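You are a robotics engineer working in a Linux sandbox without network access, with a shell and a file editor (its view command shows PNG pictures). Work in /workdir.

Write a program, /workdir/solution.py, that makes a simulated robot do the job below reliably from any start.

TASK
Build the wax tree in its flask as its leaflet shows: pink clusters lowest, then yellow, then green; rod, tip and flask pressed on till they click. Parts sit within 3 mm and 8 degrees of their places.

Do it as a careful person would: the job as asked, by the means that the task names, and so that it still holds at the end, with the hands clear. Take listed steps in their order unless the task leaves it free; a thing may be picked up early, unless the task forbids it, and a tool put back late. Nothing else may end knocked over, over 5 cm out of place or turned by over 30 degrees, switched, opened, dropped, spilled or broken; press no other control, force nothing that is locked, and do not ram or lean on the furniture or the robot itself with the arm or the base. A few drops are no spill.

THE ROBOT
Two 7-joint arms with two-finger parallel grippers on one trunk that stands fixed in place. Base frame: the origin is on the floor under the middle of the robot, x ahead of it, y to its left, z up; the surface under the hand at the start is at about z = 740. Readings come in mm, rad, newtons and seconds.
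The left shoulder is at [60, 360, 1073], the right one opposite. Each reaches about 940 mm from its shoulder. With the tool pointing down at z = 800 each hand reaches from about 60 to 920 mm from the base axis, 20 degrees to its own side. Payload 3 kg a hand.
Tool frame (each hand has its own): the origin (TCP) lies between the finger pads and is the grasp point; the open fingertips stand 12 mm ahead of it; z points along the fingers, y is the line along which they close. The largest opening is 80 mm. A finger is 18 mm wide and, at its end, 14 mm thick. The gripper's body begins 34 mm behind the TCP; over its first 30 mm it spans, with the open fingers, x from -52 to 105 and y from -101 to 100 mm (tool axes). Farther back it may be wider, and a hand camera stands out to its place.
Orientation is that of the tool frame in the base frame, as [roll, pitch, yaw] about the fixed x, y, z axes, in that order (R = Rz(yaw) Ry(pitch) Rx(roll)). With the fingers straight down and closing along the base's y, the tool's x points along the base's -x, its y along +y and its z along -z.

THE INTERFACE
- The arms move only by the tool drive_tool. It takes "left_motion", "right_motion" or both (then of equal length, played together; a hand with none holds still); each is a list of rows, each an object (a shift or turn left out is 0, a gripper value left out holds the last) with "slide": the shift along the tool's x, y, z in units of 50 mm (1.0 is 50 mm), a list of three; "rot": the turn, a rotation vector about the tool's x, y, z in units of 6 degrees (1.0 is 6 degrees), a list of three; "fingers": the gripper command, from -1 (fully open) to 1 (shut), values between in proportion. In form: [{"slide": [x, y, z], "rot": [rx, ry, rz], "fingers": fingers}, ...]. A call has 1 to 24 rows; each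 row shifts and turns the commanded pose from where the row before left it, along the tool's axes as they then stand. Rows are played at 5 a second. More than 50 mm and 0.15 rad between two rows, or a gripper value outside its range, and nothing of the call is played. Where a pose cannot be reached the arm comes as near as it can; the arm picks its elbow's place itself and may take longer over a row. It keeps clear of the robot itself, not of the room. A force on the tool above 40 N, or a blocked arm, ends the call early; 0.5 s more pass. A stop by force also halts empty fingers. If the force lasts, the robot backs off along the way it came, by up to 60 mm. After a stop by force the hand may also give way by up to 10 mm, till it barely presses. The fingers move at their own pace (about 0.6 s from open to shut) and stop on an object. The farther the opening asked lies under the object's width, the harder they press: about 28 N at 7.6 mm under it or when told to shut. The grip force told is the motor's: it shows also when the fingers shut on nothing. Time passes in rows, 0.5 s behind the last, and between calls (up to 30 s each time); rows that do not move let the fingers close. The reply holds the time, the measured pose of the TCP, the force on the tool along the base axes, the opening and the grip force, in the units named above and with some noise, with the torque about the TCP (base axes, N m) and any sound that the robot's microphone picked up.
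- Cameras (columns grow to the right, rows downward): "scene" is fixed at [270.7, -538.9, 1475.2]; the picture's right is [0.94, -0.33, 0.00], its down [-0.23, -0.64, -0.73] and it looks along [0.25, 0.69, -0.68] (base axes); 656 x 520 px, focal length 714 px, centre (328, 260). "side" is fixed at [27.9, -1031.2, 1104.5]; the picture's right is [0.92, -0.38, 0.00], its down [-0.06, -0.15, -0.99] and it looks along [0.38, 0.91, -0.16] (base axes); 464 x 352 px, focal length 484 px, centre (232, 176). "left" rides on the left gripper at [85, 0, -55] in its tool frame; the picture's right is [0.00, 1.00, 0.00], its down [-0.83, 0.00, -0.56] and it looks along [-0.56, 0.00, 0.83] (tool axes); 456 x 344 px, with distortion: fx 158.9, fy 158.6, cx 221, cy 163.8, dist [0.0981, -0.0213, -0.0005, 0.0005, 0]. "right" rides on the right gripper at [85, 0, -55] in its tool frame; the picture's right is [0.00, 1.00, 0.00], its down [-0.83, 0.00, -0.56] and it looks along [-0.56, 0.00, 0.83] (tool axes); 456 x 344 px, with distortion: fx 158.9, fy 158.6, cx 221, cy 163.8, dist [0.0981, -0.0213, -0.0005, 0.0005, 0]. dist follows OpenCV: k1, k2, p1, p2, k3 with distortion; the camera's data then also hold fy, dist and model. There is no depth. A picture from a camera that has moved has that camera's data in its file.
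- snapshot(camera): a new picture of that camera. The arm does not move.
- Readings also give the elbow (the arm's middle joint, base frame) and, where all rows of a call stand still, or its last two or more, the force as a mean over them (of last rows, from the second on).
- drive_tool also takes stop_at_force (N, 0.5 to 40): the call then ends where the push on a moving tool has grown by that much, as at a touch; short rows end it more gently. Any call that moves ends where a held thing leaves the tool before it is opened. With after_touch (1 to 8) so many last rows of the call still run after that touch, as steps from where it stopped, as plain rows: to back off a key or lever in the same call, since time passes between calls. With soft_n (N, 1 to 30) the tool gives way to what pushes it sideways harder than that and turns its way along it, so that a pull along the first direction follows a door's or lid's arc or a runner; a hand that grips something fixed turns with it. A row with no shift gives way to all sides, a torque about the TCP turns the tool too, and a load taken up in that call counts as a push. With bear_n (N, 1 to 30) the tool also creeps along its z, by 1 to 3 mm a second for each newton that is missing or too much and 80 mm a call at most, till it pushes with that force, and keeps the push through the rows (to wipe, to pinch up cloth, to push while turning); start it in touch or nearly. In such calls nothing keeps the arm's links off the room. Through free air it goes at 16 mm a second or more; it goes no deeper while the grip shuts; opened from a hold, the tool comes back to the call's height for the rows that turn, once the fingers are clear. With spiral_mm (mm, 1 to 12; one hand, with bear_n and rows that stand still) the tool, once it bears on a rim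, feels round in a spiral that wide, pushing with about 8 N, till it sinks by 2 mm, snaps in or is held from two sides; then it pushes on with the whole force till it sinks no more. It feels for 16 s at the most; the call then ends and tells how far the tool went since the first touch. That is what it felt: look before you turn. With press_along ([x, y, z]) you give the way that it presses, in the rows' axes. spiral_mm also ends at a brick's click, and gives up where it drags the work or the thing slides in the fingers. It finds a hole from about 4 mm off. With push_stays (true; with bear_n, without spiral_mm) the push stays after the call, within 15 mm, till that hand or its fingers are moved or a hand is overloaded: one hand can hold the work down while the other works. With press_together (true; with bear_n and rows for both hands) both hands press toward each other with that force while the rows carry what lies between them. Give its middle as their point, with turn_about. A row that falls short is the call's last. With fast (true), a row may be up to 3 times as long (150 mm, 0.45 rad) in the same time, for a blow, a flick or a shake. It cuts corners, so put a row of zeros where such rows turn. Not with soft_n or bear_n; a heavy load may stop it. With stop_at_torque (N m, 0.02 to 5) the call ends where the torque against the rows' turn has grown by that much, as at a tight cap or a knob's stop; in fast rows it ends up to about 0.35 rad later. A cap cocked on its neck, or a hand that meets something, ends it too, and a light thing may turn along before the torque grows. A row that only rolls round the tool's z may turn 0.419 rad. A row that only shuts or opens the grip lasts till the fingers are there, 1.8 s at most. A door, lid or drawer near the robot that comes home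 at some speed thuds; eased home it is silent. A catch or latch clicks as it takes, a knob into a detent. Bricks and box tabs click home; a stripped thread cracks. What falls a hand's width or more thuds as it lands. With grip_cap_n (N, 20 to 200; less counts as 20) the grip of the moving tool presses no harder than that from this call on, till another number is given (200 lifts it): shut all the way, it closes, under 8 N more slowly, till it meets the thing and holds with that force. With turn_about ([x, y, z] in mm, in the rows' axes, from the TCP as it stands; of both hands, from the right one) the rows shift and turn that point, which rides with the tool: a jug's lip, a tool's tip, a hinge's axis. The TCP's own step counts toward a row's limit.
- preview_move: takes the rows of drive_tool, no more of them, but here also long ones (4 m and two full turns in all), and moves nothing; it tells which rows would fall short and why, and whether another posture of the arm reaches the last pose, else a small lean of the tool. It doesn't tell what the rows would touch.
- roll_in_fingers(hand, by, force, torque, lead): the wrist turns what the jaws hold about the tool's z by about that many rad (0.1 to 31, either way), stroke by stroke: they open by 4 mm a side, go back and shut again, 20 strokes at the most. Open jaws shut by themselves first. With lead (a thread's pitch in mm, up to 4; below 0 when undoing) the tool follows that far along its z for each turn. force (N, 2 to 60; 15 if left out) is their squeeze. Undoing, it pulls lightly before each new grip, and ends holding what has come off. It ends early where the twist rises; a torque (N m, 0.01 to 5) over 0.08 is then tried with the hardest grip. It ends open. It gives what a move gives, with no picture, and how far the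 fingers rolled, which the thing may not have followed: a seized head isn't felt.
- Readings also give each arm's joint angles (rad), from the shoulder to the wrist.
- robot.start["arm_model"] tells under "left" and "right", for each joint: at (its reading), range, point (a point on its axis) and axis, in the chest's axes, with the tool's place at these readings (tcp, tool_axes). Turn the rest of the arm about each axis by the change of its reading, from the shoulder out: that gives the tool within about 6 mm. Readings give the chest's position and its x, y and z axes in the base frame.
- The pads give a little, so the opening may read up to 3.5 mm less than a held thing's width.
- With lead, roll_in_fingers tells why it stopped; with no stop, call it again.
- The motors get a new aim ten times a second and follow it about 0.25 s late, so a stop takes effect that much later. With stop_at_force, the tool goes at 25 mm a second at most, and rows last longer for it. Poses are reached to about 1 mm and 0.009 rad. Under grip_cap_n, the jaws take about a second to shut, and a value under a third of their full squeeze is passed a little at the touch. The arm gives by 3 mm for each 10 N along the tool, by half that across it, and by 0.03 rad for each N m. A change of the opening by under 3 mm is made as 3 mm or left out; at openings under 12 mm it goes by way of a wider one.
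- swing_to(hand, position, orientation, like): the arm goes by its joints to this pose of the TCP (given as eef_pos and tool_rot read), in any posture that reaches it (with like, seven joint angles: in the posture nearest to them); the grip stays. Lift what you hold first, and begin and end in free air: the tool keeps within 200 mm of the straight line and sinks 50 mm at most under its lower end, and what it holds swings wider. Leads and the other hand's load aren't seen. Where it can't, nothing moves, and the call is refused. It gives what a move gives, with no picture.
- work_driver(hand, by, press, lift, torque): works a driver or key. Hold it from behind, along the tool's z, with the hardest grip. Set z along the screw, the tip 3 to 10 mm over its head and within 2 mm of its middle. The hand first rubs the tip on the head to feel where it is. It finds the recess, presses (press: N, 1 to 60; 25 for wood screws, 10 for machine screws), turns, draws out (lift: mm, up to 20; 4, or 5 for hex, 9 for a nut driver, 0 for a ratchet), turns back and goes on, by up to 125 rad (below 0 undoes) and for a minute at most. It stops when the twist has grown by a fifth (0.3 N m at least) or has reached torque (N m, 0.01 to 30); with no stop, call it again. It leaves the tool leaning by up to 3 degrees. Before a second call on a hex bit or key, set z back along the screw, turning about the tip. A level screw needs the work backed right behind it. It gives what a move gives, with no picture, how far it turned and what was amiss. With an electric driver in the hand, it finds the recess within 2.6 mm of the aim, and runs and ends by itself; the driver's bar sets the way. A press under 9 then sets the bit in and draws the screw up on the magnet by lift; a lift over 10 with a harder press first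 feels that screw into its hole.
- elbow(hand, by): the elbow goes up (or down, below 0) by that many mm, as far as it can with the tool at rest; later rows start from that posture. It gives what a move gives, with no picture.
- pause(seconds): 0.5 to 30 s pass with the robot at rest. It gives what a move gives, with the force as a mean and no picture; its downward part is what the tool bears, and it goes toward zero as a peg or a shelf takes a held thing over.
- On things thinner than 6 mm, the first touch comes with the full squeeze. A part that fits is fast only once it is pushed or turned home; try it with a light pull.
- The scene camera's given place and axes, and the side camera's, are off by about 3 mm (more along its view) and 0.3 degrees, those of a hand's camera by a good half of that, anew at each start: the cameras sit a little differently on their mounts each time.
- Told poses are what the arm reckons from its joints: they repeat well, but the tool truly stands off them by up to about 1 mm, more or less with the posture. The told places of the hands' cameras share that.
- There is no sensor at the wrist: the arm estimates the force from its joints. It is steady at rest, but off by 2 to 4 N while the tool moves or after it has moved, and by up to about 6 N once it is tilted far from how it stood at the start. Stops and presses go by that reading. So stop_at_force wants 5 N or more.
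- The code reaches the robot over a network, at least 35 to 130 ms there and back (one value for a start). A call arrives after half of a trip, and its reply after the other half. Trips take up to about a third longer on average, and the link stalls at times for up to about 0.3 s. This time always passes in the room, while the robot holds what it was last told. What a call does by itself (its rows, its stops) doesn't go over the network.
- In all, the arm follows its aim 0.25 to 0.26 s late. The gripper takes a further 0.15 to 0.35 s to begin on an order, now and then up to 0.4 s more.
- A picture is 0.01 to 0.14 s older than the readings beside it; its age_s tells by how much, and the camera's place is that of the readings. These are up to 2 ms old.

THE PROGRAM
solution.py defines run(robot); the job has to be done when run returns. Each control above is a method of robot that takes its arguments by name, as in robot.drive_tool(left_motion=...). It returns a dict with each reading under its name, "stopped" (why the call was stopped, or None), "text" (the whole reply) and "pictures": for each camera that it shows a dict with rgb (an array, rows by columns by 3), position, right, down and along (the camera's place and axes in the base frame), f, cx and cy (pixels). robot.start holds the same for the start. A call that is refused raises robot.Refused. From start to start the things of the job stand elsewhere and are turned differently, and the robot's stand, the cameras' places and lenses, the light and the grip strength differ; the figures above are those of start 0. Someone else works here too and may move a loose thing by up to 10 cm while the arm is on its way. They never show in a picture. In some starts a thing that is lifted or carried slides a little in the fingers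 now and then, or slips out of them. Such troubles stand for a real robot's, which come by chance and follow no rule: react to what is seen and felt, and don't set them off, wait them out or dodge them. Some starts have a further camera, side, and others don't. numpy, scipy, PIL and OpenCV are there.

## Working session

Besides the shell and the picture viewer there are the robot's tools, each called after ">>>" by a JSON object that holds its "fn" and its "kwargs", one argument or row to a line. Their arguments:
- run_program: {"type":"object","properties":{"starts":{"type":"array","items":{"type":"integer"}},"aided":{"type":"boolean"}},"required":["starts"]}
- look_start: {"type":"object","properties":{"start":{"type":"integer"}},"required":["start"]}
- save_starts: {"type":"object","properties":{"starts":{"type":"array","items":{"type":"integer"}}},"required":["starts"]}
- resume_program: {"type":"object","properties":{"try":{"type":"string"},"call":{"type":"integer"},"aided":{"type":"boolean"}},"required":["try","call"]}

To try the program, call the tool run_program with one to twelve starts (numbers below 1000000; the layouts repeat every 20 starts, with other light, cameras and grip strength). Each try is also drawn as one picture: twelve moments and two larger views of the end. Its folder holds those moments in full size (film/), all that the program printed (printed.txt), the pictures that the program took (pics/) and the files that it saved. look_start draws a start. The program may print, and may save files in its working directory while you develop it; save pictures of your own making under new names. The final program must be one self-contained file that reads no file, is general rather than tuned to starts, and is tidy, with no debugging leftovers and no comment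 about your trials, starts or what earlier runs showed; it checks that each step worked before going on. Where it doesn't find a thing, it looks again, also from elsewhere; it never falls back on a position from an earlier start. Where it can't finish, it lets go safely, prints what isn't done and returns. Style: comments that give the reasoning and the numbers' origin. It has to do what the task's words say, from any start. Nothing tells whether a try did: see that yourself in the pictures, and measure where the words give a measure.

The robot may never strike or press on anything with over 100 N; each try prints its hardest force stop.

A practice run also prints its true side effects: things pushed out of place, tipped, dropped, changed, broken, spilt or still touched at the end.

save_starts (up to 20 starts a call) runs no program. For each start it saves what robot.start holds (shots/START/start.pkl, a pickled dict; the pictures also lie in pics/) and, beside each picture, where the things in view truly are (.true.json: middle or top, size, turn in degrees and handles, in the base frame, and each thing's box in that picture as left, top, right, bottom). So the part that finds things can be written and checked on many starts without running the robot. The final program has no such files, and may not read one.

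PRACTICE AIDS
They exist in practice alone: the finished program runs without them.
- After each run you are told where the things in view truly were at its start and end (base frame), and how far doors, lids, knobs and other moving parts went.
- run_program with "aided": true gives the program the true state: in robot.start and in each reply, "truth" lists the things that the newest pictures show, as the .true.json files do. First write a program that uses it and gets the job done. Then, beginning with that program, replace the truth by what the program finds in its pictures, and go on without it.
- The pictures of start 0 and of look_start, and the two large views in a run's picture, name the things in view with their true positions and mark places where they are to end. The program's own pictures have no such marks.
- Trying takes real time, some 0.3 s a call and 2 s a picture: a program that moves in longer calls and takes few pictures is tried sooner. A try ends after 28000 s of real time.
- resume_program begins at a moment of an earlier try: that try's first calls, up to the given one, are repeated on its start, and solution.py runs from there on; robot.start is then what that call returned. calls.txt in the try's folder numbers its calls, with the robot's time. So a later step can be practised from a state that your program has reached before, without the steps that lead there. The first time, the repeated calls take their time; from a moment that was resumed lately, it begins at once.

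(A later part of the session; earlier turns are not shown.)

```bash
cd /workdir && cat src/c_vision.py
```

```text
# ---------------------------------------------------------------------------------------- vision
# Colours are told by their tint against the table's: (log red/green, log blue/green) less that of
# the table in the same picture, which takes out the light and the camera's cast. For each wax or
# rubber colour: the range of the tint's direction in degrees, and the strengths over which a pixel
# goes from table to part. Measured tints: pink (0.7, 0), red (1.35, -0.3), orange (1, -1),
# yellow (0.45, -1.3), green (-0.55, -0.7), and GREY for steel, black rubber and the walls.
TINTS = {'pink': (-25, 25, 0.25, 0.6), 'rod': (-30, 10, 0.4, 1.0), 'tip': (-30, 10, 0.4, 1.0),
         'sleeve': (-56, -32, 0.45, 0.95), 'yellow': (-92, -54, 0.35, 0.9),
         'green': (-165, -102, 0.15, 0.65)}
GREY = np.array([0.26, -0.22])
ALIKE = [{'pink', 'rod', 'tip'}, {'base', 'flask'}]    # too near in tint to be told apart at an edge


def ramp(value, low, high):
    return np.clip((value - low) / (high - low), 0, 1).astype(np.float32)


class Part:
    """A part of the kit and where it is. state: 'loose', 'held' or 'built'."""

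    def __init__(self, kind, frame, shape=None):
        self.kind, self.frame, self.state = kind, frame, 'loose'
        self.own_shape = shape

    @property
    def shape(self):
        """The pieces that can be seen: a rod that stands has its stub in a hole."""
        stands = self.kind == 'rod' and self.state != 'held' and self.frame[2, 2] > 0.7
        return self.own_shape or SHAPES[self.kind][int(stands):]

    def lies(self):
        return abs(self.frame[2, 2]) < 0.5

    def corners(self):
        return place(self.frame, np.vstack(self.shape))

    def middle(self):
        own = np.vstack(self.shape)
        return place(self.frame, (own.min(0) + own.max(0)) / 2)


class View:
    """One picture of a hand camera, with the fingers masked."""

    def __init__(self, picture, tool, opening, mount):
        self.picture, self.masks, self.scenery = picture, {}, []
        self.size = np.array(picture['rgb'].shape[1::-1])
        self.remount(mount)
        hand = [place(tool, piece) for piece in finger_shape(opening)]
        self.open = cv2.dilate(self.draw(hand), np.ones((5, 5))) == 0
        palm = self.project(place(tool, box((18,), (-100, -50, 0, 50, 100), (-34,))))
        self.open[int(palm[:, 1].min()) - 6:] = False

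        # The table is the commonest bluish tint among what lies below the camera.
        logs = np.log(picture['rgb'].astype(np.float32) + 4)
        tint, shade = logs[..., [0, 2]] - logs[..., 1:2], logs.mean(2)
        bluish = self.open & (tint[..., 1] - tint[..., 0] > 0.12) & (tint[..., 1] > 0.02)
        bluish = bluish if bluish.any() else self.open
        counts, us, vs = np.histogram2d(*tint[bluish].T, bins=60, range=[[-0.8, 0.4], [-0.4, 0.8]])
        i, j = np.unravel_index(ndimage.gaussian_filter(counts, 1).argmax(), counts.shape)
        table = self.open & (np.linalg.norm(tint - [us[i] + 0.01, vs[j] + 0.01], axis=2) < 0.08)
        table = table if table.any() else bluish
        self.tint = tint - np.median(tint[table], axis=0)
        self.shade = shade - np.median(shade[table])

    def remount(self, mount):
        """mount: the camera's shift and turn from its told place, in its own axes."""
        told = np.array([self.picture[name] for name in ('right', 'down', 'along')], float)
        self.position = np.asarray(self.picture['position']) + mount[:3] @ told
        self.axes = turn(mount[3:]) @ told

    def project(self, points):
        camera = self.picture
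        local = (points - self.position) @ self.axes.T
        # What lies far outside the picture is drawn in to where the lens model still holds.
        depth = np.maximum(local[..., 2], np.hypot(local[..., 0], local[..., 1]) / 1.9 + 1e-6)
        x, y = local[..., 0] / depth, local[..., 1] / depth
        k1, k2, p1, p2, k3 = camera.get('dist', np.zeros(5))
        rr = x * x + y * y
        gain = 1 + rr * (k1 + rr * (k2 + rr * k3))
        x, y = (x * gain + 2 * p1 * x * y + p2 * (rr + 2 * x * x),
                y * gain + p1 * (rr + 2 * y * y) + 2 * p2 * x * y)
        return np.stack([camera['f'] * x + camera['cx'],
                         camera.get('fy', camera['f']) * y + camera['cy']], -1)

    def draw(self, pieces, corner=(0, 0), size=None, fine=1):
        """How far the pieces cover each pixel of a window, drawn `fine` times finer."""
        width, height = self.size if size is None else size
        canvas = np.zeros((height * fine, width * fine), np.uint8)
        if pieces:
            pixels = (self.project(np.vstack(pieces)) - corner + 0.5) * fine - 0.5
            pixels = np.round(pixels * 16).astype(np.int32)
            for piece in np.split(pixels, np.cumsum([len(piece) for piece in pieces])[:-1]):
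                cv2.fillConvexPoly(canvas, cv2.convexHull(piece), 255, shift=4)
        canvas = cv2.resize(canvas, (int(width), int(height)), interpolation=cv2.INTER_AREA)
        return canvas.astype(np.float32) / 255

    def mask(self, kind):
        """For each pixel, from 0 to 1, how far it has the colour of that kind of part."""
        if kind not in self.masks:
            strength = np.linalg.norm(self.tint, axis=2)
            if kind in TINTS:
                first, last, low, high = TINTS[kind]
                hue = np.degrees(np.arctan2(self.tint[..., 1], self.tint[..., 0]))
                mask = ramp(strength, low, high) * ramp(np.minimum(hue - first, last - hue), -2, 3)
                if kind == 'pink':      # red is a stronger pink that leans to yellow
                    mask *= 1 - ramp(strength, 0.9, 1.1) * ramp(hue, -4, -8)
            elif kind == 'table':
                mask = ramp(strength, 0.16, 0.08)
            else:
                grey = ramp(np.linalg.norm(self.tint - GREY, axis=2), 0.27, 0.13)
                mask = grey * ramp(self.shade, -0.15, -0.4) if kind == 'base' else grey
            self.masks[kind] = mask * self.open
        return self.masks[kind]

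    def sample(self, image, points):
        """The image's values where the points show; 0 outside of it."""
        pixels = self.project(points)
        return ndimage.map_coordinates(image.astype(np.float32),
                                       [pixels[..., 1], pixels[..., 0]], order=1)


class Window:
    """The piece of a view round one part, without what may hide the part or be taken for it."""

    def __init__(self, view, part, others, reach):
        self.view, self.shape = view, part.shape
        corners = part.corners()
        pixels = view.project(corners)
        self.scale = view.picture['f'] / np.linalg.norm(part.middle() - view.position)   # px a mm
        border = reach * self.scale + 4
        self.corner = np.clip(pixels.min(0) - border, 0, view.size - 2).astype(int)
        end = np.clip(pixels.max(0) + border, self.corner + 2, view.size).astype(int)
        self.size = end - self.corner
        self.fine = int(np.clip(320 // self.size.max(), 2, 5))
        alike = next((kinds for kinds in ALIKE if part.kind in kinds), {part.kind})
        hiding = [place(other.frame, piece) for other in others if other is not part
                  and (other.kind in alike or other.corners()[:, 2].max() > corners[:, 2].min() + 3)
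                  for piece in other.shape]
        if part.kind not in TINTS:
            hiding += view.scenery      # the wall and the leaflet are grey too
        area = np.s_[self.corner[1]:end[1], self.corner[0]:end[0]]
        hidden = cv2.dilate(view.draw(hiding, self.corner, self.size), np.ones((5, 5))) > 0
        self.known = (view.open[area] & ~hidden).astype(np.float32)
        self.colour = view.mask(part.kind)[area] * self.known
        whole = np.ptp(pixels, axis=0).prod()
        framed = np.ptp(np.clip(pixels, 0, view.size), axis=0).prod() / max(whole, 1)
        outline = self.outline(part.frame)
        self.seen = framed * (outline * self.known).sum() / max(outline.sum(), 1)

    def outline(self, frame):
        return self.view.draw([place(frame, piece) for piece in self.shape],
                              self.corner, self.size, self.fine)

    def misfit(self, frame, blur):
        return cv2.GaussianBlur(self.outline(frame) * self.known - self.colour, (0, 0), blur).ravel()

    def overlap(self, frame):
        """Common area of outline and colour over their mean area: 1 for a perfect fit."""
        drawn, colour = (cv2.GaussianBlur(image, (0, 0), 1.0)
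                         for image in (self.outline(frame) * self.known, self.colour))
        return 2 * np.minimum(drawn, colour).sum() / max(drawn.sum() + colour.sum(), 1)


def fit(part, views, others, free='xyw', reach=6.0):
    """Moves the part till its outline covers its colour in the views. Returns the overlap,
    or None where no view shows enough of it.

    free: x, y, z for shifts along and u, v, w for turns about the base axes.
    reach: about how far the part may be off.
    """
    windows = [Window(view, part, others, reach) for view in views]
    windows = [window for window in windows if window.seen > 0.3]
    if not windows:
        return None
    scale = max(window.scale for window in windows)
    middle, radius = part.middle(), np.ptp(part.corners(), axis=0).max() / 2
    # A step of one unit moves the outline by about half a pixel.
    units = np.diag([1, 1, 1, 1 / radius, 1 / radius, 1 / radius]) * 0.5 / scale
    units = units[['xyzuvw'.index(name) for name in free]]

    def moved(steps):
        change = steps @ units
        return pose(middle + change[:3], turn(change[3:])) @ shifted(part.frame, -middle)

    def misfit(steps, blur):
        return np.concatenate([window.misfit(moved(steps), blur) for window in windows])

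    steps = np.zeros(len(free))
    for blur in (max(1.5, reach * scale / 2), 1.0):       # Gauss-Newton, blurred at first
        for _ in range(6):
            rest = misfit(steps, blur)
            slopes = np.stack([misfit(steps + unit, blur) - misfit(steps - unit, blur)
                               for unit in np.eye(len(free))], 1) / 2
            normal = slopes.T @ slopes
            step = np.linalg.solve(normal + np.eye(len(free)) * (1e-3 * normal.max() + 1e-6),
                                   -slopes.T @ rest)
            steps += np.clip(step, -4 * blur, 4 * blur)
            if np.abs(step).max() < 0.15 * blur:
                break
    part.frame = moved(steps)
    return float(np.average([window.overlap(part.frame) for window in windows],
                            weights=[window.seen * window.scale for window in windows]))


def calibrate(views, parts):
    """The camera's offset on its mount: that which makes the views agree on the small parts."""
    marks = [part for part in parts if part.kind in ('pink', 'yellow', 'green', 'tip')]
    sightings = []
    for view, (index, mark) in itertools.product(views, enumerate(marks)):
        probe = Part(mark.kind, mark.frame)
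        others = [part for part in parts if part is not mark]
        if Window(view, probe, others, 0).seen > 0.95 and fit(probe, [view], others, 'xy') > 0.6:
            sightings.append((view, index, view.project(probe.middle())))
    middles = np.array([mark.middle() for mark in marks])

    def misfit(values):
        for view in views:
            view.remount(values[:6])
        points = middles + np.pad(values[6:].reshape(-1, 2), ((0, 0), (0, 1)))
        errors = [(view.project(points[index]) - pixel) / 0.3 for view, index, pixel in sightings]
        # The mount is told to be off by some 2 mm and 0.2 degrees.
        return np.concatenate(errors + [values[:3] / 2, values[3:6] / deg(0.3), values[6:] / 10])

    return optimize.least_squares(misfit, np.zeros(6 + 2 * len(marks)), loss='soft_l1',
                                  x_scale='jac').x[:6]
```

```bash
cd /workdir && cat src/d_room.py
```

```text
# ------------------------------------------------------------------------------------------ room
CELL = 5.0
GRID = np.stack(np.meshgrid(np.arange(150, 1150, CELL), np.arange(-550, 800, CELL), [0.0],
                            indexing='ij'), -1)[:, :, 0]
LEAFLET_SLOPE = deg(61.5)       # the leaflets stand like tents, with their faces at this slope
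# The least overlap of a find. True ones give 0.7 to 0.95; the other kit's grey plate gives a
# flask up to 0.8, so that needs more.
SURE = {**dict.fromkeys(SHAPES, 0.55), 'base': 0.7, 'flask': 0.83}
KIT_WIDTH = 800.0               # this kit lies within that of the table's left end; another follows


class Room:
    """What stays where it is: the table's edges, the wall, the leaflets and other people's things."""

    def __init__(self, views):
        ground = GRID + TABLE * UP
        free = np.max([view.sample(view.mask('table'), ground) for view in views], axis=0) > 0.5
        xs, ys = GRID[:, 0, 0], GRID[0, :, 1]
        rows = np.flatnonzero(free[:, (ys > 0) & (ys < 400)].mean(1) > 0.5)
        if len(rows) < 40:
            raise Unfinished('the table is not in view')
        self.front = xs[rows[0]]
        self.left = ys[np.flatnonzero(free[rows[5]:rows[35]].mean(0) > 0.5)[-1]]

        # The leaflet is 420 wide, so its foot hides over half of a band of 700 along the wall.
        band = (ys < self.left) & (ys > self.left - 700)
        foot = rows[35] + np.argmax(free[rows[35]:, band].mean(1) < 0.55)
        strip = free[foot - 7:foot + 7, band]
        edge = strip[0] & ~strip[-1]
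        across, depth = ys[band][edge], xs[foot - 7] + CELL * (strip[:, edge].sum(0) - 0.5)
        self.foot = np.poly1d(stats.theilslopes(depth, across, method='joint')[:2])

        # Half-spaces n.p + d > 0 in which the robot has to stay; the wall is 15 beyond the table.
        face = np.array([-1, self.foot[1], 1 / np.tan(LEAFLET_SLOPE)])
        self.walls = np.array([[0, -1, 0, self.left + 15],
                               np.append(face, self.foot[0] - face[2] * TABLE) / np.linalg.norm(face)])
        self.things = np.zeros((0, 3))

    def inside(self, points, margin=0.0):
        x, y = points[..., 0], points[..., 1]
        return (x > self.front + margin) & (x < self.foot(y) - margin) & (y < self.left - margin)

    def scenery(self):
        """Tiles of the table's plane beyond the leaflets' foot and beyond the left edge."""
        tiles = [box((self.foot(y) - 4, self.foot(y) + 200), (y - 25, y + 25), (TABLE,))
                 for y in np.arange(-500, self.left, 50)]
        return tiles + [box((x - 25, x + 25), (self.left, self.left + 150), (TABLE,))
                        for x in np.arange(self.front, 1100, 50)]

    def map_things(self, views, parts):
        """The tops of all that is neither table nor kit: columns end where a view sees past them."""
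        kit = [cv2.dilate(view.draw([part.corners() for part in parts]), np.ones((7, 7))) > 0 for view in views]
        columns = GRID[self.inside(GRID, 15)] + TABLE * UP
        tops = []
        for height in np.arange(2, 200, 6):
            points = columns + height * UP
            past = np.max([view.sample(view.mask('table'), points) for view in views], axis=0)
            strange = np.sum([view.sample(view.open & ~known, points)
                              for view, known in zip(views, kit)], axis=0)
            solid = (past < 0.5) & (strange > 1.5)
            if height > 2:
                tops.append(points[~solid] - 3 * UP)
            columns = columns[solid]
        self.things = np.vstack(tops + [columns + 200 * UP])


def candidates(kind, views, room, count):
    """Places on the table where the views agree on the colour of that kind."""
    heights, radius = {'rod': ((35, 55, 75, 95, 115), 4), 'flask': ((30,), 24), 'base': ((6,), 28),
                       'sleeve': ((17,), 32), 'tip': ((8,), 6)}.get(kind, ((6,), 14))
    colour, shown = (sum(view.sample(image(view), GRID + (TABLE + height) * UP)
                         for view in views for height in heights)
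                     for image in (lambda view: view.mask(kind), lambda view: view.open))
    area = room.inside(GRID, 5) & (GRID[..., 1] > room.left - KIT_WIDTH)
    agreed = np.where(room.inside(GRID), colour / np.maximum(shown, 1), 0)
    score = ndimage.gaussian_filter(agreed, 0.6 * radius / CELL)
    peaks = area & (score == ndimage.maximum_filter(score, 7)) & (score > 0.12)
    return GRID[peaks][np.argsort(-score[peaks])[:count]] + TABLE * UP


def postures(kind, spot):
    """The ways in which a part of that kind may stand or lie at the spot."""
    yaws = [turn(yaw * UP) for yaw in deg(np.arange(0, 180, 22.5))]
    if kind == 'flask':
        lying = [axes @ turn([0, np.pi / 2, 0]) for axes in yaws]
        return [pose(spot)] + [pose(spot + FLASK_RADIUS * UP - axes[:, 2] * FLASK_LENGTH / 2, axes)
                               for axes in lying]
    if kind == 'rod':
        return [pose(spot + 10 * UP)]       # its holder's floor is 10 thick
    return [pose(spot, axes) for axes in (yaws if kind in CLUSTERS else yaws[:1])]


def free_axes(part):
    """What a fit can tell of a part on the table: a round part that stands has no turn to it."""
    return 'xyw' if part.kind in CLUSTERS or part.lies() else 'xy'


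def find(kind, count, views, room, others):
    """Up to `count` parts of that kind, the best fits first."""
    found = []
    for spot in candidates(kind, views, room, count + 3):
        part = Part(kind, pose(spot))
        windows = [Window(view, part, others, 70 if kind == 'flask' else 15) for view in views]
        part.frame = max(postures(kind, spot),
                         key=lambda frame: sum(window.overlap(frame) for window in windows))
        fit(part, views, others, free_axes(part), 12)
        windows = [Window(view, part, others, 12) for view in views]
        overlaps = [window.overlap(part.frame) for window in windows if window.seen > 0.55]
        if len(overlaps) > 1 and np.mean(overlaps) > SURE[kind] and room.inside(part.middle(), 5):
            found.append((np.mean(overlaps), part))
    parts = []
    for _, part in sorted(found, key=lambda entry: -entry[0]):
        if all(np.linalg.norm(part.middle() - other.middle()) > 20 for other in parts):
            parts.append(part)
    return parts[:count]
```

```bash
cd /workdir && cat src/e_arm.py
```

```text
# ------------------------------------------------------------------------------------------- arm
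class Retry(Exception):
    """Something is not as it was thought to be: look round again and begin the step anew."""


class Arm:
    """One arm: its kinematics, its moves, its jaws and what they hold."""

    def __init__(self, robot, side):
        self.robot, self.side = robot, side
        model = robot.start['arm_model'][side]
        chest = pose(robot.start['chest position'], np.transpose(robot.start['chest axes']))
        self.zero, self.limits = np.array(model['at']), np.array(model['range'])
        self.axes = np.array(model['axis']) @ chest[:3, :3].T
        self.axes /= np.linalg.norm(self.axes, axis=1, keepdims=True)
        self.pivots = place(chest, np.array(model['point']))
        self.zero_tool = chest @ pose(model['tcp'], Rotation.from_matrix(
            np.transpose(model['tool_axes'])).as_matrix())
        self.mount = np.zeros(6)    # the camera's offset, see calibrate()
        self.wall = np.inf          # y of the wall on the left
        self.load = {}              # held part -> its frame in the tool's axes
        self.clicked = False
        self.gripped_at = 0.0       # the opening when the load was taken
        self.read(robot.start)

    def links(self, joints):
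        """How each link has moved from where the arm's model has it."""
        frames, frame = [], np.eye(4)
        for axes, pivot in zip(turn(self.axes * (joints - self.zero)[:, None]), self.pivots):
            frame = frame @ pose(pivot - axes @ pivot, axes)
            frames.append(frame)
        return frames

    def tool_at(self, joints):
        return self.links(joints)[-1] @ self.zero_tool

    def forearm(self, joints):
        """Middles of two balls of 55 that hold the forearm's end, which bulges to its left."""
        return place(self.links(joints)[4], self.pivots[5] + np.outer([0, 80], self.axes[5]))

    def reach(self, tool, joints, fixed=None):
        """Moves all joints but the fixed one as little as may be till the tool has that pose.
        Returns them, or None where the pose is out of reach."""
        joints = joints.copy()
        for _ in range(40):
            links = np.array(self.links(joints))
            now = links[-1] @ self.zero_tool
            error = np.append((tool - now)[:3, 3] / 300, turn_of(tool[:3, :3] @ now[:3, :3].T))
            if np.abs(error).max() < 3e-4:
                within = np.all((joints > self.limits[:, 0] + 0.1) & (joints < self.limits[:, 1] - 0.1))
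                # The arm is stretched at an elbow of 0.47; with the forearm rolled far it moves badly.
                return joints if within and joints[3] > 0.58 and abs(joints[4]) < 1.5 else None
            axes = np.einsum('ijk,ik->ij', links[:, :3, :3], self.axes)
            levers = now[:3, 3] - np.einsum('ijk,ik->ij', links[:, :3, :3], self.pivots) - links[:, :3, 3]
            slopes = np.hstack([np.cross(axes, levers) / 300, axes]) * (np.arange(7) != fixed)[:, None]
            step = np.linalg.solve(slopes @ slopes.T + 1e-3 * np.eye(7), slopes @ error)
            joints += step / max(1, np.abs(step).max() / 0.4)
        return None

    def solve(self, tool):
        """Joint angles for the tool's pose with the elbow straight up, or None if out of reach."""
        offset = tool[:3, 3] - self.pivots[0]
        bearing = np.arctan2(offset[1], offset[0])
        middle = self.limits[6].mean()
        roll = wrap(np.arctan2(-tool[0, 1], tool[1, 1]) - bearing - middle) + middle
        joints = self.reach(tool, np.array([-bearing, 0.4, 0, 1.9, 0, 0.9, roll]), fixed=2)
        lack = 0 if joints is None else self.forearm(joints)[:, 1].max() + 80 - self.wall
        if lack > 0:
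            # Near the wall the elbow swings inward, which turns the bulge back by 110 mm a rad.
            swung = joints + np.array([1.0, 0.2, -1.0, 0, 0, 0, -min(lack / 110, 0.6)])
            swung = self.reach(tool, swung, fixed=6)
            joints = joints if swung is None else swung
        return joints

    def read(self, reply):
        axes = Rotation.from_euler('xyz', reply[self.side + '_tool_rot']).as_matrix()
        self.tool = pose(reply[self.side + '_eef_pos'], axes)
        self.joints = np.array(reply[self.side + '_joint angles'])
        self.opening = reply[self.side + '_gripper_width']
        self.squeeze = reply[self.side + '_grip_force']
        self.clicked |= any(line.startswith('heard') and ('snap' in line or 'click' in line)
                            for line in reply['text'].splitlines())
        for part, hold in self.load.items():
            part.frame = self.tool @ hold
        return reply['stopped']

    def carrying(self, frame, height=0.0):
        """The tool's pose that has the held part at that frame, or that much over it."""
        hold, = self.load.values()
        return shifted(frame @ np.linalg.inv(hold), height * UP)

    def drive(self, rows, **options):
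        """Plays the rows; returns why they were stopped, or None."""
        for first in range(0, len(rows), 24):
            motion = {self.side + '_motion': rows[first:first + 24]}
            stopped = self.read(self.robot.drive_tool(**motion, **options))
            if stopped:
                return stopped
        return None

    def slide(self, target, pace=20.0, **options):
        """Goes straight to the pose, `pace` mm a row, and comes to rest there.

        The rows are reckoned from the measured pose, so a second slide takes out what the first
        one left. Returns why the move was stopped, or None.
        """
        shift, axes = (target - self.tool)[:3, 3], self.tool[:3, :3]
        swing = turn_of(axes.T @ target[:3, :3])
        count = int(np.ceil(max(np.linalg.norm(shift) / pace, np.linalg.norm(swing) / 0.1, 1)))
        rows = [{'slide': ((axes @ turn(swing * i / count)).T @ shift / count / 50).tolist(),
                 'rot': (swing / count / deg(6)).tolist()} for i in range(count)]
        return self.drive(rows + [{}], **options)

    def go(self, target, pace=20.0, within=3.0, **options):
        """A slide that has to end within that many mm of the pose."""
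        for _ in range(4):
            stopped = self.slide(target, pace, **options)
            if stopped:
                raise Retry(stopped)
            miss = distance(target, self.tool)
            if max(miss, 60 * np.linalg.norm(turn_of(target[:3, :3].T @ self.tool[:3, :3]))) < within:
                return
        if miss > within + 1.5:
            raise Retry(f'the {self.side} hand stays {miss:.0f} mm short of its aim')

    def swing(self, joints):
        """Goes by the joints, which unlike rows leaves the elbow where it was planned."""
        target = self.tool_at(joints)
        try:
            stopped = self.read(self.robot.swing_to(
                hand=self.side, position=target[:3, 3].tolist(), like=joints.tolist(),
                orientation=Rotation.from_matrix(target[:3, :3]).as_euler('xyz').tolist()))
        except self.robot.Refused:
            stopped = None
            for between in np.linspace(self.joints, joints, 5)[1:]:
                stopped = stopped or self.slide(self.tool_at(between), 30)
        if stopped:
            raise Retry(stopped)

    def jaws(self, opening):
        row = {'fingers': float(np.clip(1 - opening / 40, -1, 1))}
        if self.drive([row]):       # a stop may have halted the fingers
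            self.drive([row])

    def clamp(self, width, soft):
        """Grips with the full force, or a soft thing by 8 mm. Returns whether the jaws met it."""
        self.jaws(width - 8 if soft else 0)
        return self.squeeze > 5 and max(width - (7 if soft else 4), 2) < self.opening < width + 2

    def pinch(self, width):
        """Grips wax with 1 to 4 N. Returns whether the jaws met it.

        Wax cracks under the 20 N that come once the opening asked is 1 mm under its width. The
        jaws' least step is 3 mm, though, and is made for an order of 2: so from 2 mm over the
        width an order for just the width takes them in by that 1 mm without asking for it.
        """
        for attempt in range(4):
            self.jaws(width + 2.0 - 0.4 * attempt)
            if self.squeeze < 1.0:
                self.jaws(max(self.opening - 2.2, width - 0.7 - 0.3 * attempt))
            if self.squeeze >= 0.7:
                return True
            self.jaws(width + 6)
        return False
```

```bash
cd /workdir && cat src/f_plan.py
```

```text
# -------------------------------------------------------------------------------------- planning
# Where the jaws meet a cluster: its length as they read it, and the turns from its long axis at
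# which they close on the tips of its patterns just as they do along that axis.
SPANS = {'pink': (46.2, (0, -32, 32)), 'yellow': (45.0, (0, -24, 24)),
         'green': (46.8, (0, -17.5, 17.5, -35, 35))}
HUB_WIDTH = 16.55
YAWS = deg(np.arange(0, 360, 15))


class Grip(NamedTuple):
    """A way to take a part. One that is not good only serves to put the part down elsewhere."""
    cost: float
    frame: np.ndarray       # the part's frame, or one that is the same by the part's symmetry
    hold: np.ndarray        # that frame in the tool's axes
    width: float
    opening: float
    good: bool

    def tool(self):
        return self.frame @ np.linalg.inv(self.hold)


def grips(part):
    """All ways to take the part where it is."""
    kind = part.kind

    def grip(cost, frame, height, at, yaw, pitch, width, good=False):
        """The tool, turned so in that frame, with its point `at` on the part's axis."""
        axes, good = hand_axes(yaw, deg(pitch)), good or pitch == 0
        hold = np.linalg.inv(pose(height * UP - axes @ at, axes))
        opening = min(width + (9 if kind in CLUSTERS else 20), 80)
        return Grip(cost + abs(pitch) / 5 + 20 * (not good), frame, hold, width, opening, good)

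    if kind in CLUSTERS:
        length, turns = SPANS[kind]
        for yaw in (0, np.pi):
            for off, pitch in itertools.product(turns, (0, 8, -8, 15, -15)):
                height = 3 + abs(pitch) / 16        # the fingertips stay 3 off the table
                yield grip(abs(off) / 10, part.frame, height, (0, 0, 12), yaw + deg(90 + off), pitch, length)
            if kind != 'green':     # the green hooks would wedge on an upright pad
                yield grip(6, part.frame, 3, (0, 0, 12), yaw, 0, HUB_WIDTH)
            for off, pitch in itertools.product((0, 12, -12), (22, 30, 38)):
                # Only the pads' corners go down between the fans, 4 deep on the hub.
                yield grip(abs(off) / 3, part.frame, 7, (-4, 0, 12), yaw + deg(off), pitch, HUB_WIDTH)
    elif kind == 'flask' and part.lies():
        for end, roll in itertools.product((part.frame[:3, 2], -part.frame[:3, 2]), (0, 12, -12, 22, -22)):
            axes = np.stack([-UP, np.cross(end, -UP), end], 1) @ turn(deg(roll) * UP)
            frame = pose(part.middle() - end * FLASK_LENGTH / 2, axes)
            # Leaning out over one end, the hand can stand the flask up by leaning the other way.
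            for pitch in (-45, -55, -65):
                yield grip(abs(roll) / 3, frame, FLASK_LENGTH - 13, (0, 0, 2), 0, pitch, 60, True)
            for pitch, height in itertools.product((-76, -90), (63, 83, 43)):
                yield grip(abs(roll) / 3 + abs(height - 63) / 4, frame, height, (0, 0, 6), 0, pitch, 60)
    elif kind == 'flask':
        # Closing across the last grip, whose jaws have centred the flask the other way.
        for yaw in YAWS:
            yield grip(8 * abs(np.cos(yaw)), part.frame, 118, (0, 0, 0), yaw, 0, 60)
    else:
        # The rod is taken by its top and the soft sleeve by its wall.
        height, at, width, pitches = {
            'rod': (93, (0, 0, 0), 10, (0,)), 'tip': (5, (0, 0, 12), 16.6, (0, 15, 30, -15)),
            'base': (5, (0, 0, 12), 73, (0, 15)), 'sleeve': (34, (0, 30.5, 0), 5, (0, 15, -15))}[kind]
        for yaw, pitch in itertools.product(YAWS, pitches):
            yield grip(0, part.frame, height, at, yaw, pitch, width)


def hand_pieces(opening, load):
    """(piece in the tool's axes, room that it needs) for the hand and what it holds."""
    near = finger_shape(opening) + [place(hold, np.vstack(part.shape)) for part, hold in load.items()]
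    return [(piece, 2.5) for piece in near] + [(piece, 7.0) for piece in BODY]


def wall_gap(arm, joints, tool, pieces, room):
    """Room to spare toward the wall and the leaflet, for the hand and the forearm."""
    normals, offsets = room.walls[:, :3].T, room.walls[:, 3]
    corners = place(tool, np.vstack([piece for piece, _ in pieces]))
    return min((corners @ normals + offsets).min() - 7,
               (arm.forearm(joints) @ normals + offsets).min() - 55 - 7)


def clearance(arm, tool, opening, load, room, tops):
    """Room to spare, in mm, for the hand to come straight down to the pose; below 0 it can't.

    tops: points on all that it must not touch.
    """
    pieces = hand_pieces(opening, load)
    gap = place(tool, np.vstack(BODY))[:, 2].min() - TABLE - 7
    joints = None
    for height in np.linspace(max(TABLE + 190 - tool[2, 3], 80), 0, 4):     # the way down
        step = shifted(tool, height * UP)
        joints = arm.solve(step) if joints is None else arm.reach(step, joints)
        if joints is None:
            return -np.inf
        gap = min(gap, wall_gap(arm, joints, step, pieces, room))
    for piece, margin in pieces:
        corners = place(tool, piece)
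        near = tops[np.all((tops > corners.min(0) - 25), axis=1)
                    & np.all(tops[:, :2] < corners[:, :2].max(0) + 25, axis=1)]
        if gap >= 0 and len(near):
            faces = ConvexHull(np.vstack([corners, corners + 400 * UP])).equations
            gap = min(gap, (near @ faces[:, :3].T + faces[:, 3]).max(1).min() - margin)
    return gap


def cheapest(options, gap_of):
    """Of (cost, option) pairs the one that is cheapest once tight room counts; None if none fits."""
    best, least = None, np.inf
    for cost, option in sorted(options, key=lambda pair: pair[0]):
        if cost >= least:
            break
        gap = gap_of(*option)
        cost += max(0, 10 - gap)
        if gap >= 0 and cost < least:
            best, least = option, cost
    return best
```

```bash
cd /workdir && cat src/g_bench.py
```

```text
# ----------------------------------------------------------------------------------------- bench
KIT = {'rod': 1, 'base': 1, 'sleeve': 1, 'flask': 1, 'pink': 2, 'tip': 1, 'yellow': 2, 'green': 4}
PARKED = {'left': pose([330, 330, 1120], DOWN), 'right': pose([300, -480, 1120], DOWN)}
MIDDLE = {'left': pose([450, 150, 1080], DOWN), 'right': pose([450, -200, 1080], DOWN)}
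# Two rows of views, from over the leaflet's top (1005) and no nearer the wall than the shoulder.
SURVEY = ([pose([420, y, 1045], hand_axes(0, deg(20))) for y in (340, 120, -100)]
          + [pose([620, y, 1035], hand_axes(0, deg(10))) for y in (-80, 130, 340)])
TOUCH = 8.0     # N: the least force stop that the arm's own estimate doesn't set off
LYING = pose([-FLASK_LENGTH / 2, 0, FLASK_RADIUS], turn([0, np.pi / 2, 0]))    # a flask, about a spot


def turned(position, yaws=YAWS):
    return [pose(position, turn(yaw * UP)) for yaw in yaws]


def stands_mirrored(part):
    """The steel flask, once it stands, mirrors the table and has no outline of its own."""
    return part.kind == 'flask' and not part.lies()


class Bench:
    """The two arms and what they know of the table: looking, moving about, taking and leaving."""

    def __init__(self, robot):
        self.robot = robot
        self.left, self.right = Arm(robot, 'left'), Arm(robot, 'right')
        self.room, self.parts, self.just_surveyed = None, [], False
        self.offsets = itertools.cycle([[0, 0, 0], [-100, -150, 0], [100, 150, 0], [100, -150, 0], [-100, 150, 0]])

    def of(self, kind=None, state=None):
        return [part for part in self.parts if kind in (None, part.kind) and state in (None, part.state)]

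    def tops(self, without=()):
        """Points on everything that stands on the table."""
        return np.vstack([self.room.things] + [part.corners() for part in self.parts
                                               if part not in without and part.state != 'held'])

    # -- moving about

    def lowest(self, arm, tool):
        pieces = hand_pieces(80, arm.load)
        return place(tool, np.vstack([piece for piece, _ in pieces]))[:, 2].min()

    def ceiling(self, arm):
        """The height above which all is free where that arm works, save the leaflet and the wall."""
        if not self.parts:
            return TABLE + 200
        tops = self.tops()
        if arm is self.left:
            tops = tops[tops[:, 1] > self.room.left - KIT_WIDTH]
        return tops[:, 2].max(initial=TABLE + FLASK_LENGTH) + 10

    def hover(self, arm, tool):
        """The pose straight over this one at which hand and load clear everything."""
        return shifted(tool, max(0, self.ceiling(arm) + 20 - self.lowest(arm, tool)) * UP)

    def rise(self, arm):
        target = self.hover(arm, arm.tool)
        if target[2, 3] > arm.tool[2, 3] + 3:
            arm.go(target, 30, within=8)

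    def way_is_free(self, arm, postures):
        pieces, ceiling = hand_pieces(80, arm.load), self.ceiling(arm)
        for start, end in zip(postures, postures[1:]):
            for joints in np.linspace(start, end, 16)[1:-1]:
                tool = arm.tool_at(joints)
                if self.lowest(arm, tool) < ceiling or (
                        self.room and wall_gap(arm, joints, tool, pieces, self.room) < 0):
                    return False
        return True

    def travel(self, arm, tool):
        """Goes up, across, and to rest over the pose. The other arm is put out of the way first."""
        other = self.right if arm is self.left else self.left
        if distance(other.tool, PARKED[other.side]) > 50 and tool is not PARKED[arm.side]:
            self.travel(other, PARKED[other.side])
        self.rise(arm)
        target = self.hover(arm, tool)
        goal = arm.solve(target)
        if goal is None:
            raise Retry(f'the {arm.side} hand cannot get over its aim')
        way = [goal]
        if not self.way_is_free(arm, [arm.joints, goal]):       # turn the hand in mid-air instead
            middle = arm.solve(MIDDLE[arm.side])[:6]
            way = [np.append(middle, arm.joints[6]), np.append(middle, goal[6]), goal]
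        for joints in way:
            arm.swing(joints)
        arm.go(target)

    # -- looking

    def look(self, arm):
        picture = self.robot.snapshot(camera=arm.side)['pictures'][arm.side]
        view = View(picture, arm.tool, arm.opening, arm.mount)
        view.scenery = self.room.scenery() if self.room else []
        return view

    def views(self, arm, tools):
        views = []
        for tool in tools:
            self.travel(arm, tool)
            views.append(self.look(arm))
        return views

    def close_views(self, arm, offset):
        """Three views round a point near the middle of the small parts."""
        small = [part.middle() for part in self.parts if part.kind in CLUSTERS]
        spot = np.median(small or [MIDDLE['left'][:3, 3]], axis=0) + offset
        most_left = self.room.left - 230 if arm is self.left else 100
        spot = np.clip(spot, [440, 0, TABLE], [max(self.room.foot(200) - 130, 440), most_left, TABLE])
        return self.views(arm, [pose(spot, hand_axes(yaw)) for yaw in deg([60, -30, -120])])

    def measure(self, part, views, free, reach=6.0, shape=None):
        """The frame that the views give the part, which has to be about where it was thought."""
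        probe = Part(part.kind, part.frame, shape or part.shape)
        overlap = fit(probe, views, [other for other in self.parts if other is not part], free, reach)
        if overlap is None or overlap < 0.5 or distance(probe.frame, part.frame) > 2 * reach:
            raise Retry(f'the {part.kind} is not where it should be')
        return probe.frame

    def inspect(self, view):
        """Someone else may have moved a part into the hand's way: those in full view are checked."""
        for part in self.of(state='loose'):
            near = np.linalg.norm(part.middle() - view.position) < 330
            if near and not stands_mirrored(part) and Window(view, part, self.parts, 0).seen > 0.9:
                self.measure(part, [view], 'xy')

    def find_kit(self, views):
        """Finds anew all that is loose, and the base with whatever has been built on it."""
        self.parts = [part for part in self.parts if part.state != 'loose' or stands_mirrored(part)]
        for base in self.of('base', 'built'):
            for found in find('base', 1, views, self.room, self.of(state='held')):
                if distance(found.frame, base.frame) > 8:
                    self.shift_tree((found.frame - base.frame)[:3, 3])
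        for kind, count in KIT.items():
            if len(self.of(kind)) < count:
                self.parts += find(kind, count - len(self.of(kind)), views, self.room, self.parts)

    def shift_tree(self, shift):
        for part in self.of(state='built'):
            part.frame = shifted(part.frame, [shift[0], shift[1], 0])

    def survey(self):
        """Finds the kit and maps the rest; each time, the close views are taken from elsewhere."""
        for _ in range(3):
            views, first = self.views(self.left, SURVEY), self.room is None
            if first:
                self.room = Room(views)
                self.left.wall = self.room.walls[0, 3]
                for view in views:
                    view.scenery = self.room.scenery()
            self.find_kit(views)
            views += self.close_views(self.left, next(self.offsets))
            if first:
                self.left.mount = calibrate(views, self.parts)
            self.find_kit(views)
            if len(self.parts) == sum(KIT.values()):
                break
        self.room.map_things(views, self.parts)
        self.just_surveyed = True

    # -- taking and leaving

    def choose(self, parts, without=()):
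        """The best (arm, part, grip) for any of these parts, or None. The right arm only fetches."""
        tops = {part: self.tops([part, *without]) for part in parts}
        options = [(grip.cost + 40 * (arm is self.right), (arm, part, grip))
                   for arm in (self.left, self.right) for part in parts for grip in grips(part)]
        return cheapest(options, lambda arm, part, grip: clearance(
            arm, grip.tool(), grip.opening, {}, self.room, tops[part]))

    def blocker(self, parts):
        """The choice of a grip on a loose part that is in the way of all grips on one of these."""
        for part in parts:
            near = sorted((other for other in self.of(state='loose') if other is not part
                           and other.kind != 'rod' and np.linalg.norm(other.middle() - part.middle()) < 200),
                          key=lambda other: np.linalg.norm(other.middle() - part.middle()))
            for count, other in enumerate(near, 1):
                if self.choose([part], near[:count]):
                    return self.choose([other])
        return None

    def pick(self, arm, part, grip):
        """Looks from high and from low, which also gives the part's height, and takes it."""
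        def aim(height=0.0):
            return shifted(part.frame @ np.linalg.inv(grip.hold), height * UP)

        if not arm.mount.any():
            arm.mount = calibrate(self.close_views(arm, 0), self.parts)
        part.frame = grip.frame
        self.travel(arm, aim())
        arm.jaws(grip.opening)
        views = [self.look(arm)]
        if not self.just_surveyed:
            self.inspect(views[0])
        self.just_surveyed = False
        if not stands_mirrored(part):
            part.frame = self.measure(part, views, free_axes(part), 8)
            fingertips = place(aim(), np.vstack(finger_shape(grip.opening)))[:, 2].min()
            above = part.corners()[:, 2].max() + 12 - fingertips
            arm.go(aim(above), stop_at_force=TOUCH)
            views.append(self.look(arm))
            frame = self.measure(part, views, free_axes(part) + 'z', 3)
            if abs(frame[2, 3] - grip.frame[2, 3]) > 2 or part.kind == 'flask':
                frame = self.measure(part, views, free_axes(part), 3)
            part.frame = frame
            arm.go(aim(above - 6), within=0.8, stop_at_force=TOUCH)
        arm.go(aim(), within=0.8, stop_at_force=TOUCH)
        if not (arm.pinch(grip.width) if part.kind in CLUSTERS else arm.clamp(grip.width, part.kind == 'base')):
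            arm.jaws(grip.opening)
            raise Retry(f'the jaws missed the {part.kind}')
        hold = np.linalg.inv(arm.tool) @ part.frame
        hold[1, 3] = grip.hold[1, 3]        # the jaws have centred it
        arm.load, arm.gripped_at, part.state = {part: hold}, arm.opening, 'held'
        arm.go(shifted(arm.tool, 25 * UP), 8)
        self.rise(arm)

    def release(self, arm, state):
        """Opens just enough to come free, and goes up."""
        part, = arm.load
        arm.load, part.state = {}, state
        arm.jaws(min(arm.opening + (10 if part.kind in CLUSTERS else 18), 80))
        arm.go(shifted(arm.tool, 30 * UP), 10)
        self.rise(arm)

    def free_spots(self):
        """Places on the table in easy reach, those with the most room round them first."""
        spots = GRID[::4, ::4].reshape(-1, 3) + TABLE * UP
        spots = spots[self.room.inside(spots, 80) & (spots[:, 1] > self.room.left - KIT_WIDTH + 100)]
        room = cKDTree(self.tops()[:, :2]).query(spots[:, :2])[0]
        reach = np.linalg.norm((spots - self.left.pivots[0])[:, :2], axis=1)
        cost = (-np.minimum(room, 150) + np.maximum(abs(reach - 520) - 130, 0)
                + np.maximum(spots[:, 1] - self.room.left + 200, 0)
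                + np.maximum(spots[:, 0] - self.room.foot(spots[:, 1]) + 160, 0)
                + np.linalg.norm((spots - self.left.tool[:3, 3])[:, :2], axis=1) / 20)
        return spots[np.argsort(cost)][:150]

    def setting(self, arm, frames, without=(), allowed=lambda frame: True):
        """Of these frames for the held part, that which the hand reaches best; None if none."""
        tops = self.tops(without)

        def gap(frame):
            room = clearance(arm, arm.carrying(frame), min(arm.opening + 18, 80), arm.load, self.room, tops)
            return room if room < 0 or allowed(frame) else -1

        options = [(3 * np.linalg.norm(turn_of(arm.tool[:3, :3].T @ arm.carrying(frame)[:3, :3])), (frame,))
                   for frame in frames]
        best = cheapest(options, gap)
        return best and best[0]

    def put_down(self, arm, suits=lambda spot: True):
        """Puts the held part at a free spot from which the left hand can take it well."""
        (part, hold), = arm.load.items()
        rest = LYING if abs(hold[2, 2]) < 0.3 else np.eye(4)
        tops, taken = self.tops(), []

        def handy(frame):
            return any(clearance(self.left, grip.tool(), grip.opening, {}, self.room, tops) > 6
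                       for grip in grips(Part(part.kind, frame)) if grip.good and grip.cost < 12)

        for spot in self.free_spots():
            if any(np.linalg.norm(spot - other) < 70 for other in taken) or not suits(spot):
                continue
            frame = self.setting(arm, [frame @ rest for frame in turned(spot)], allowed=handy)
            if frame is None:
                continue
            self.travel(arm, arm.carrying(frame))
            view = self.look(arm)
            ground = np.vstack([circle(radius, 0) for radius in (10, 20, 30, 40)]) + spot
            shown = view.open & (view.draw([part.corners()]) == 0)
            if view.sample(shown * (1 - view.mask('table')), ground).sum() > 8:
                taken.append(spot)
                continue
            arm.go(arm.carrying(frame, 12), stop_at_force=TOUCH)
            # A gentle grip cannot feel the table; a firm one goes on till it does.
            arm.slide(arm.carrying(frame, 0.5 if part.kind in CLUSTERS else -4), 2, stop_at_force=6)
            part.frame = pose([*part.frame[:2, 3], frame[2, 3]], frame[:3, :3])
            self.release(arm, 'loose')
            return
        raise Unfinished(f'there is no room to put the {part.kind} down')

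    def fetch(self, kind):
        """Gets a part of that kind into the left hand, upright and with the fingers straight down."""
        if self.of(kind, 'held'):
            return self.of(kind, 'held')[0]
        for _ in range(6):
            parts = self.of(kind, 'loose')
            choice = self.choose(parts) or self.blocker(parts)
            if choice is None:
                break
            arm, part, grip = choice
            self.pick(arm, part, grip)
            if part in parts and arm is self.left and grip.hold[2, 2] < -0.999:
                return part
            self.put_down(arm)
        raise Retry(f'no {kind} lies where it can be taken')
```

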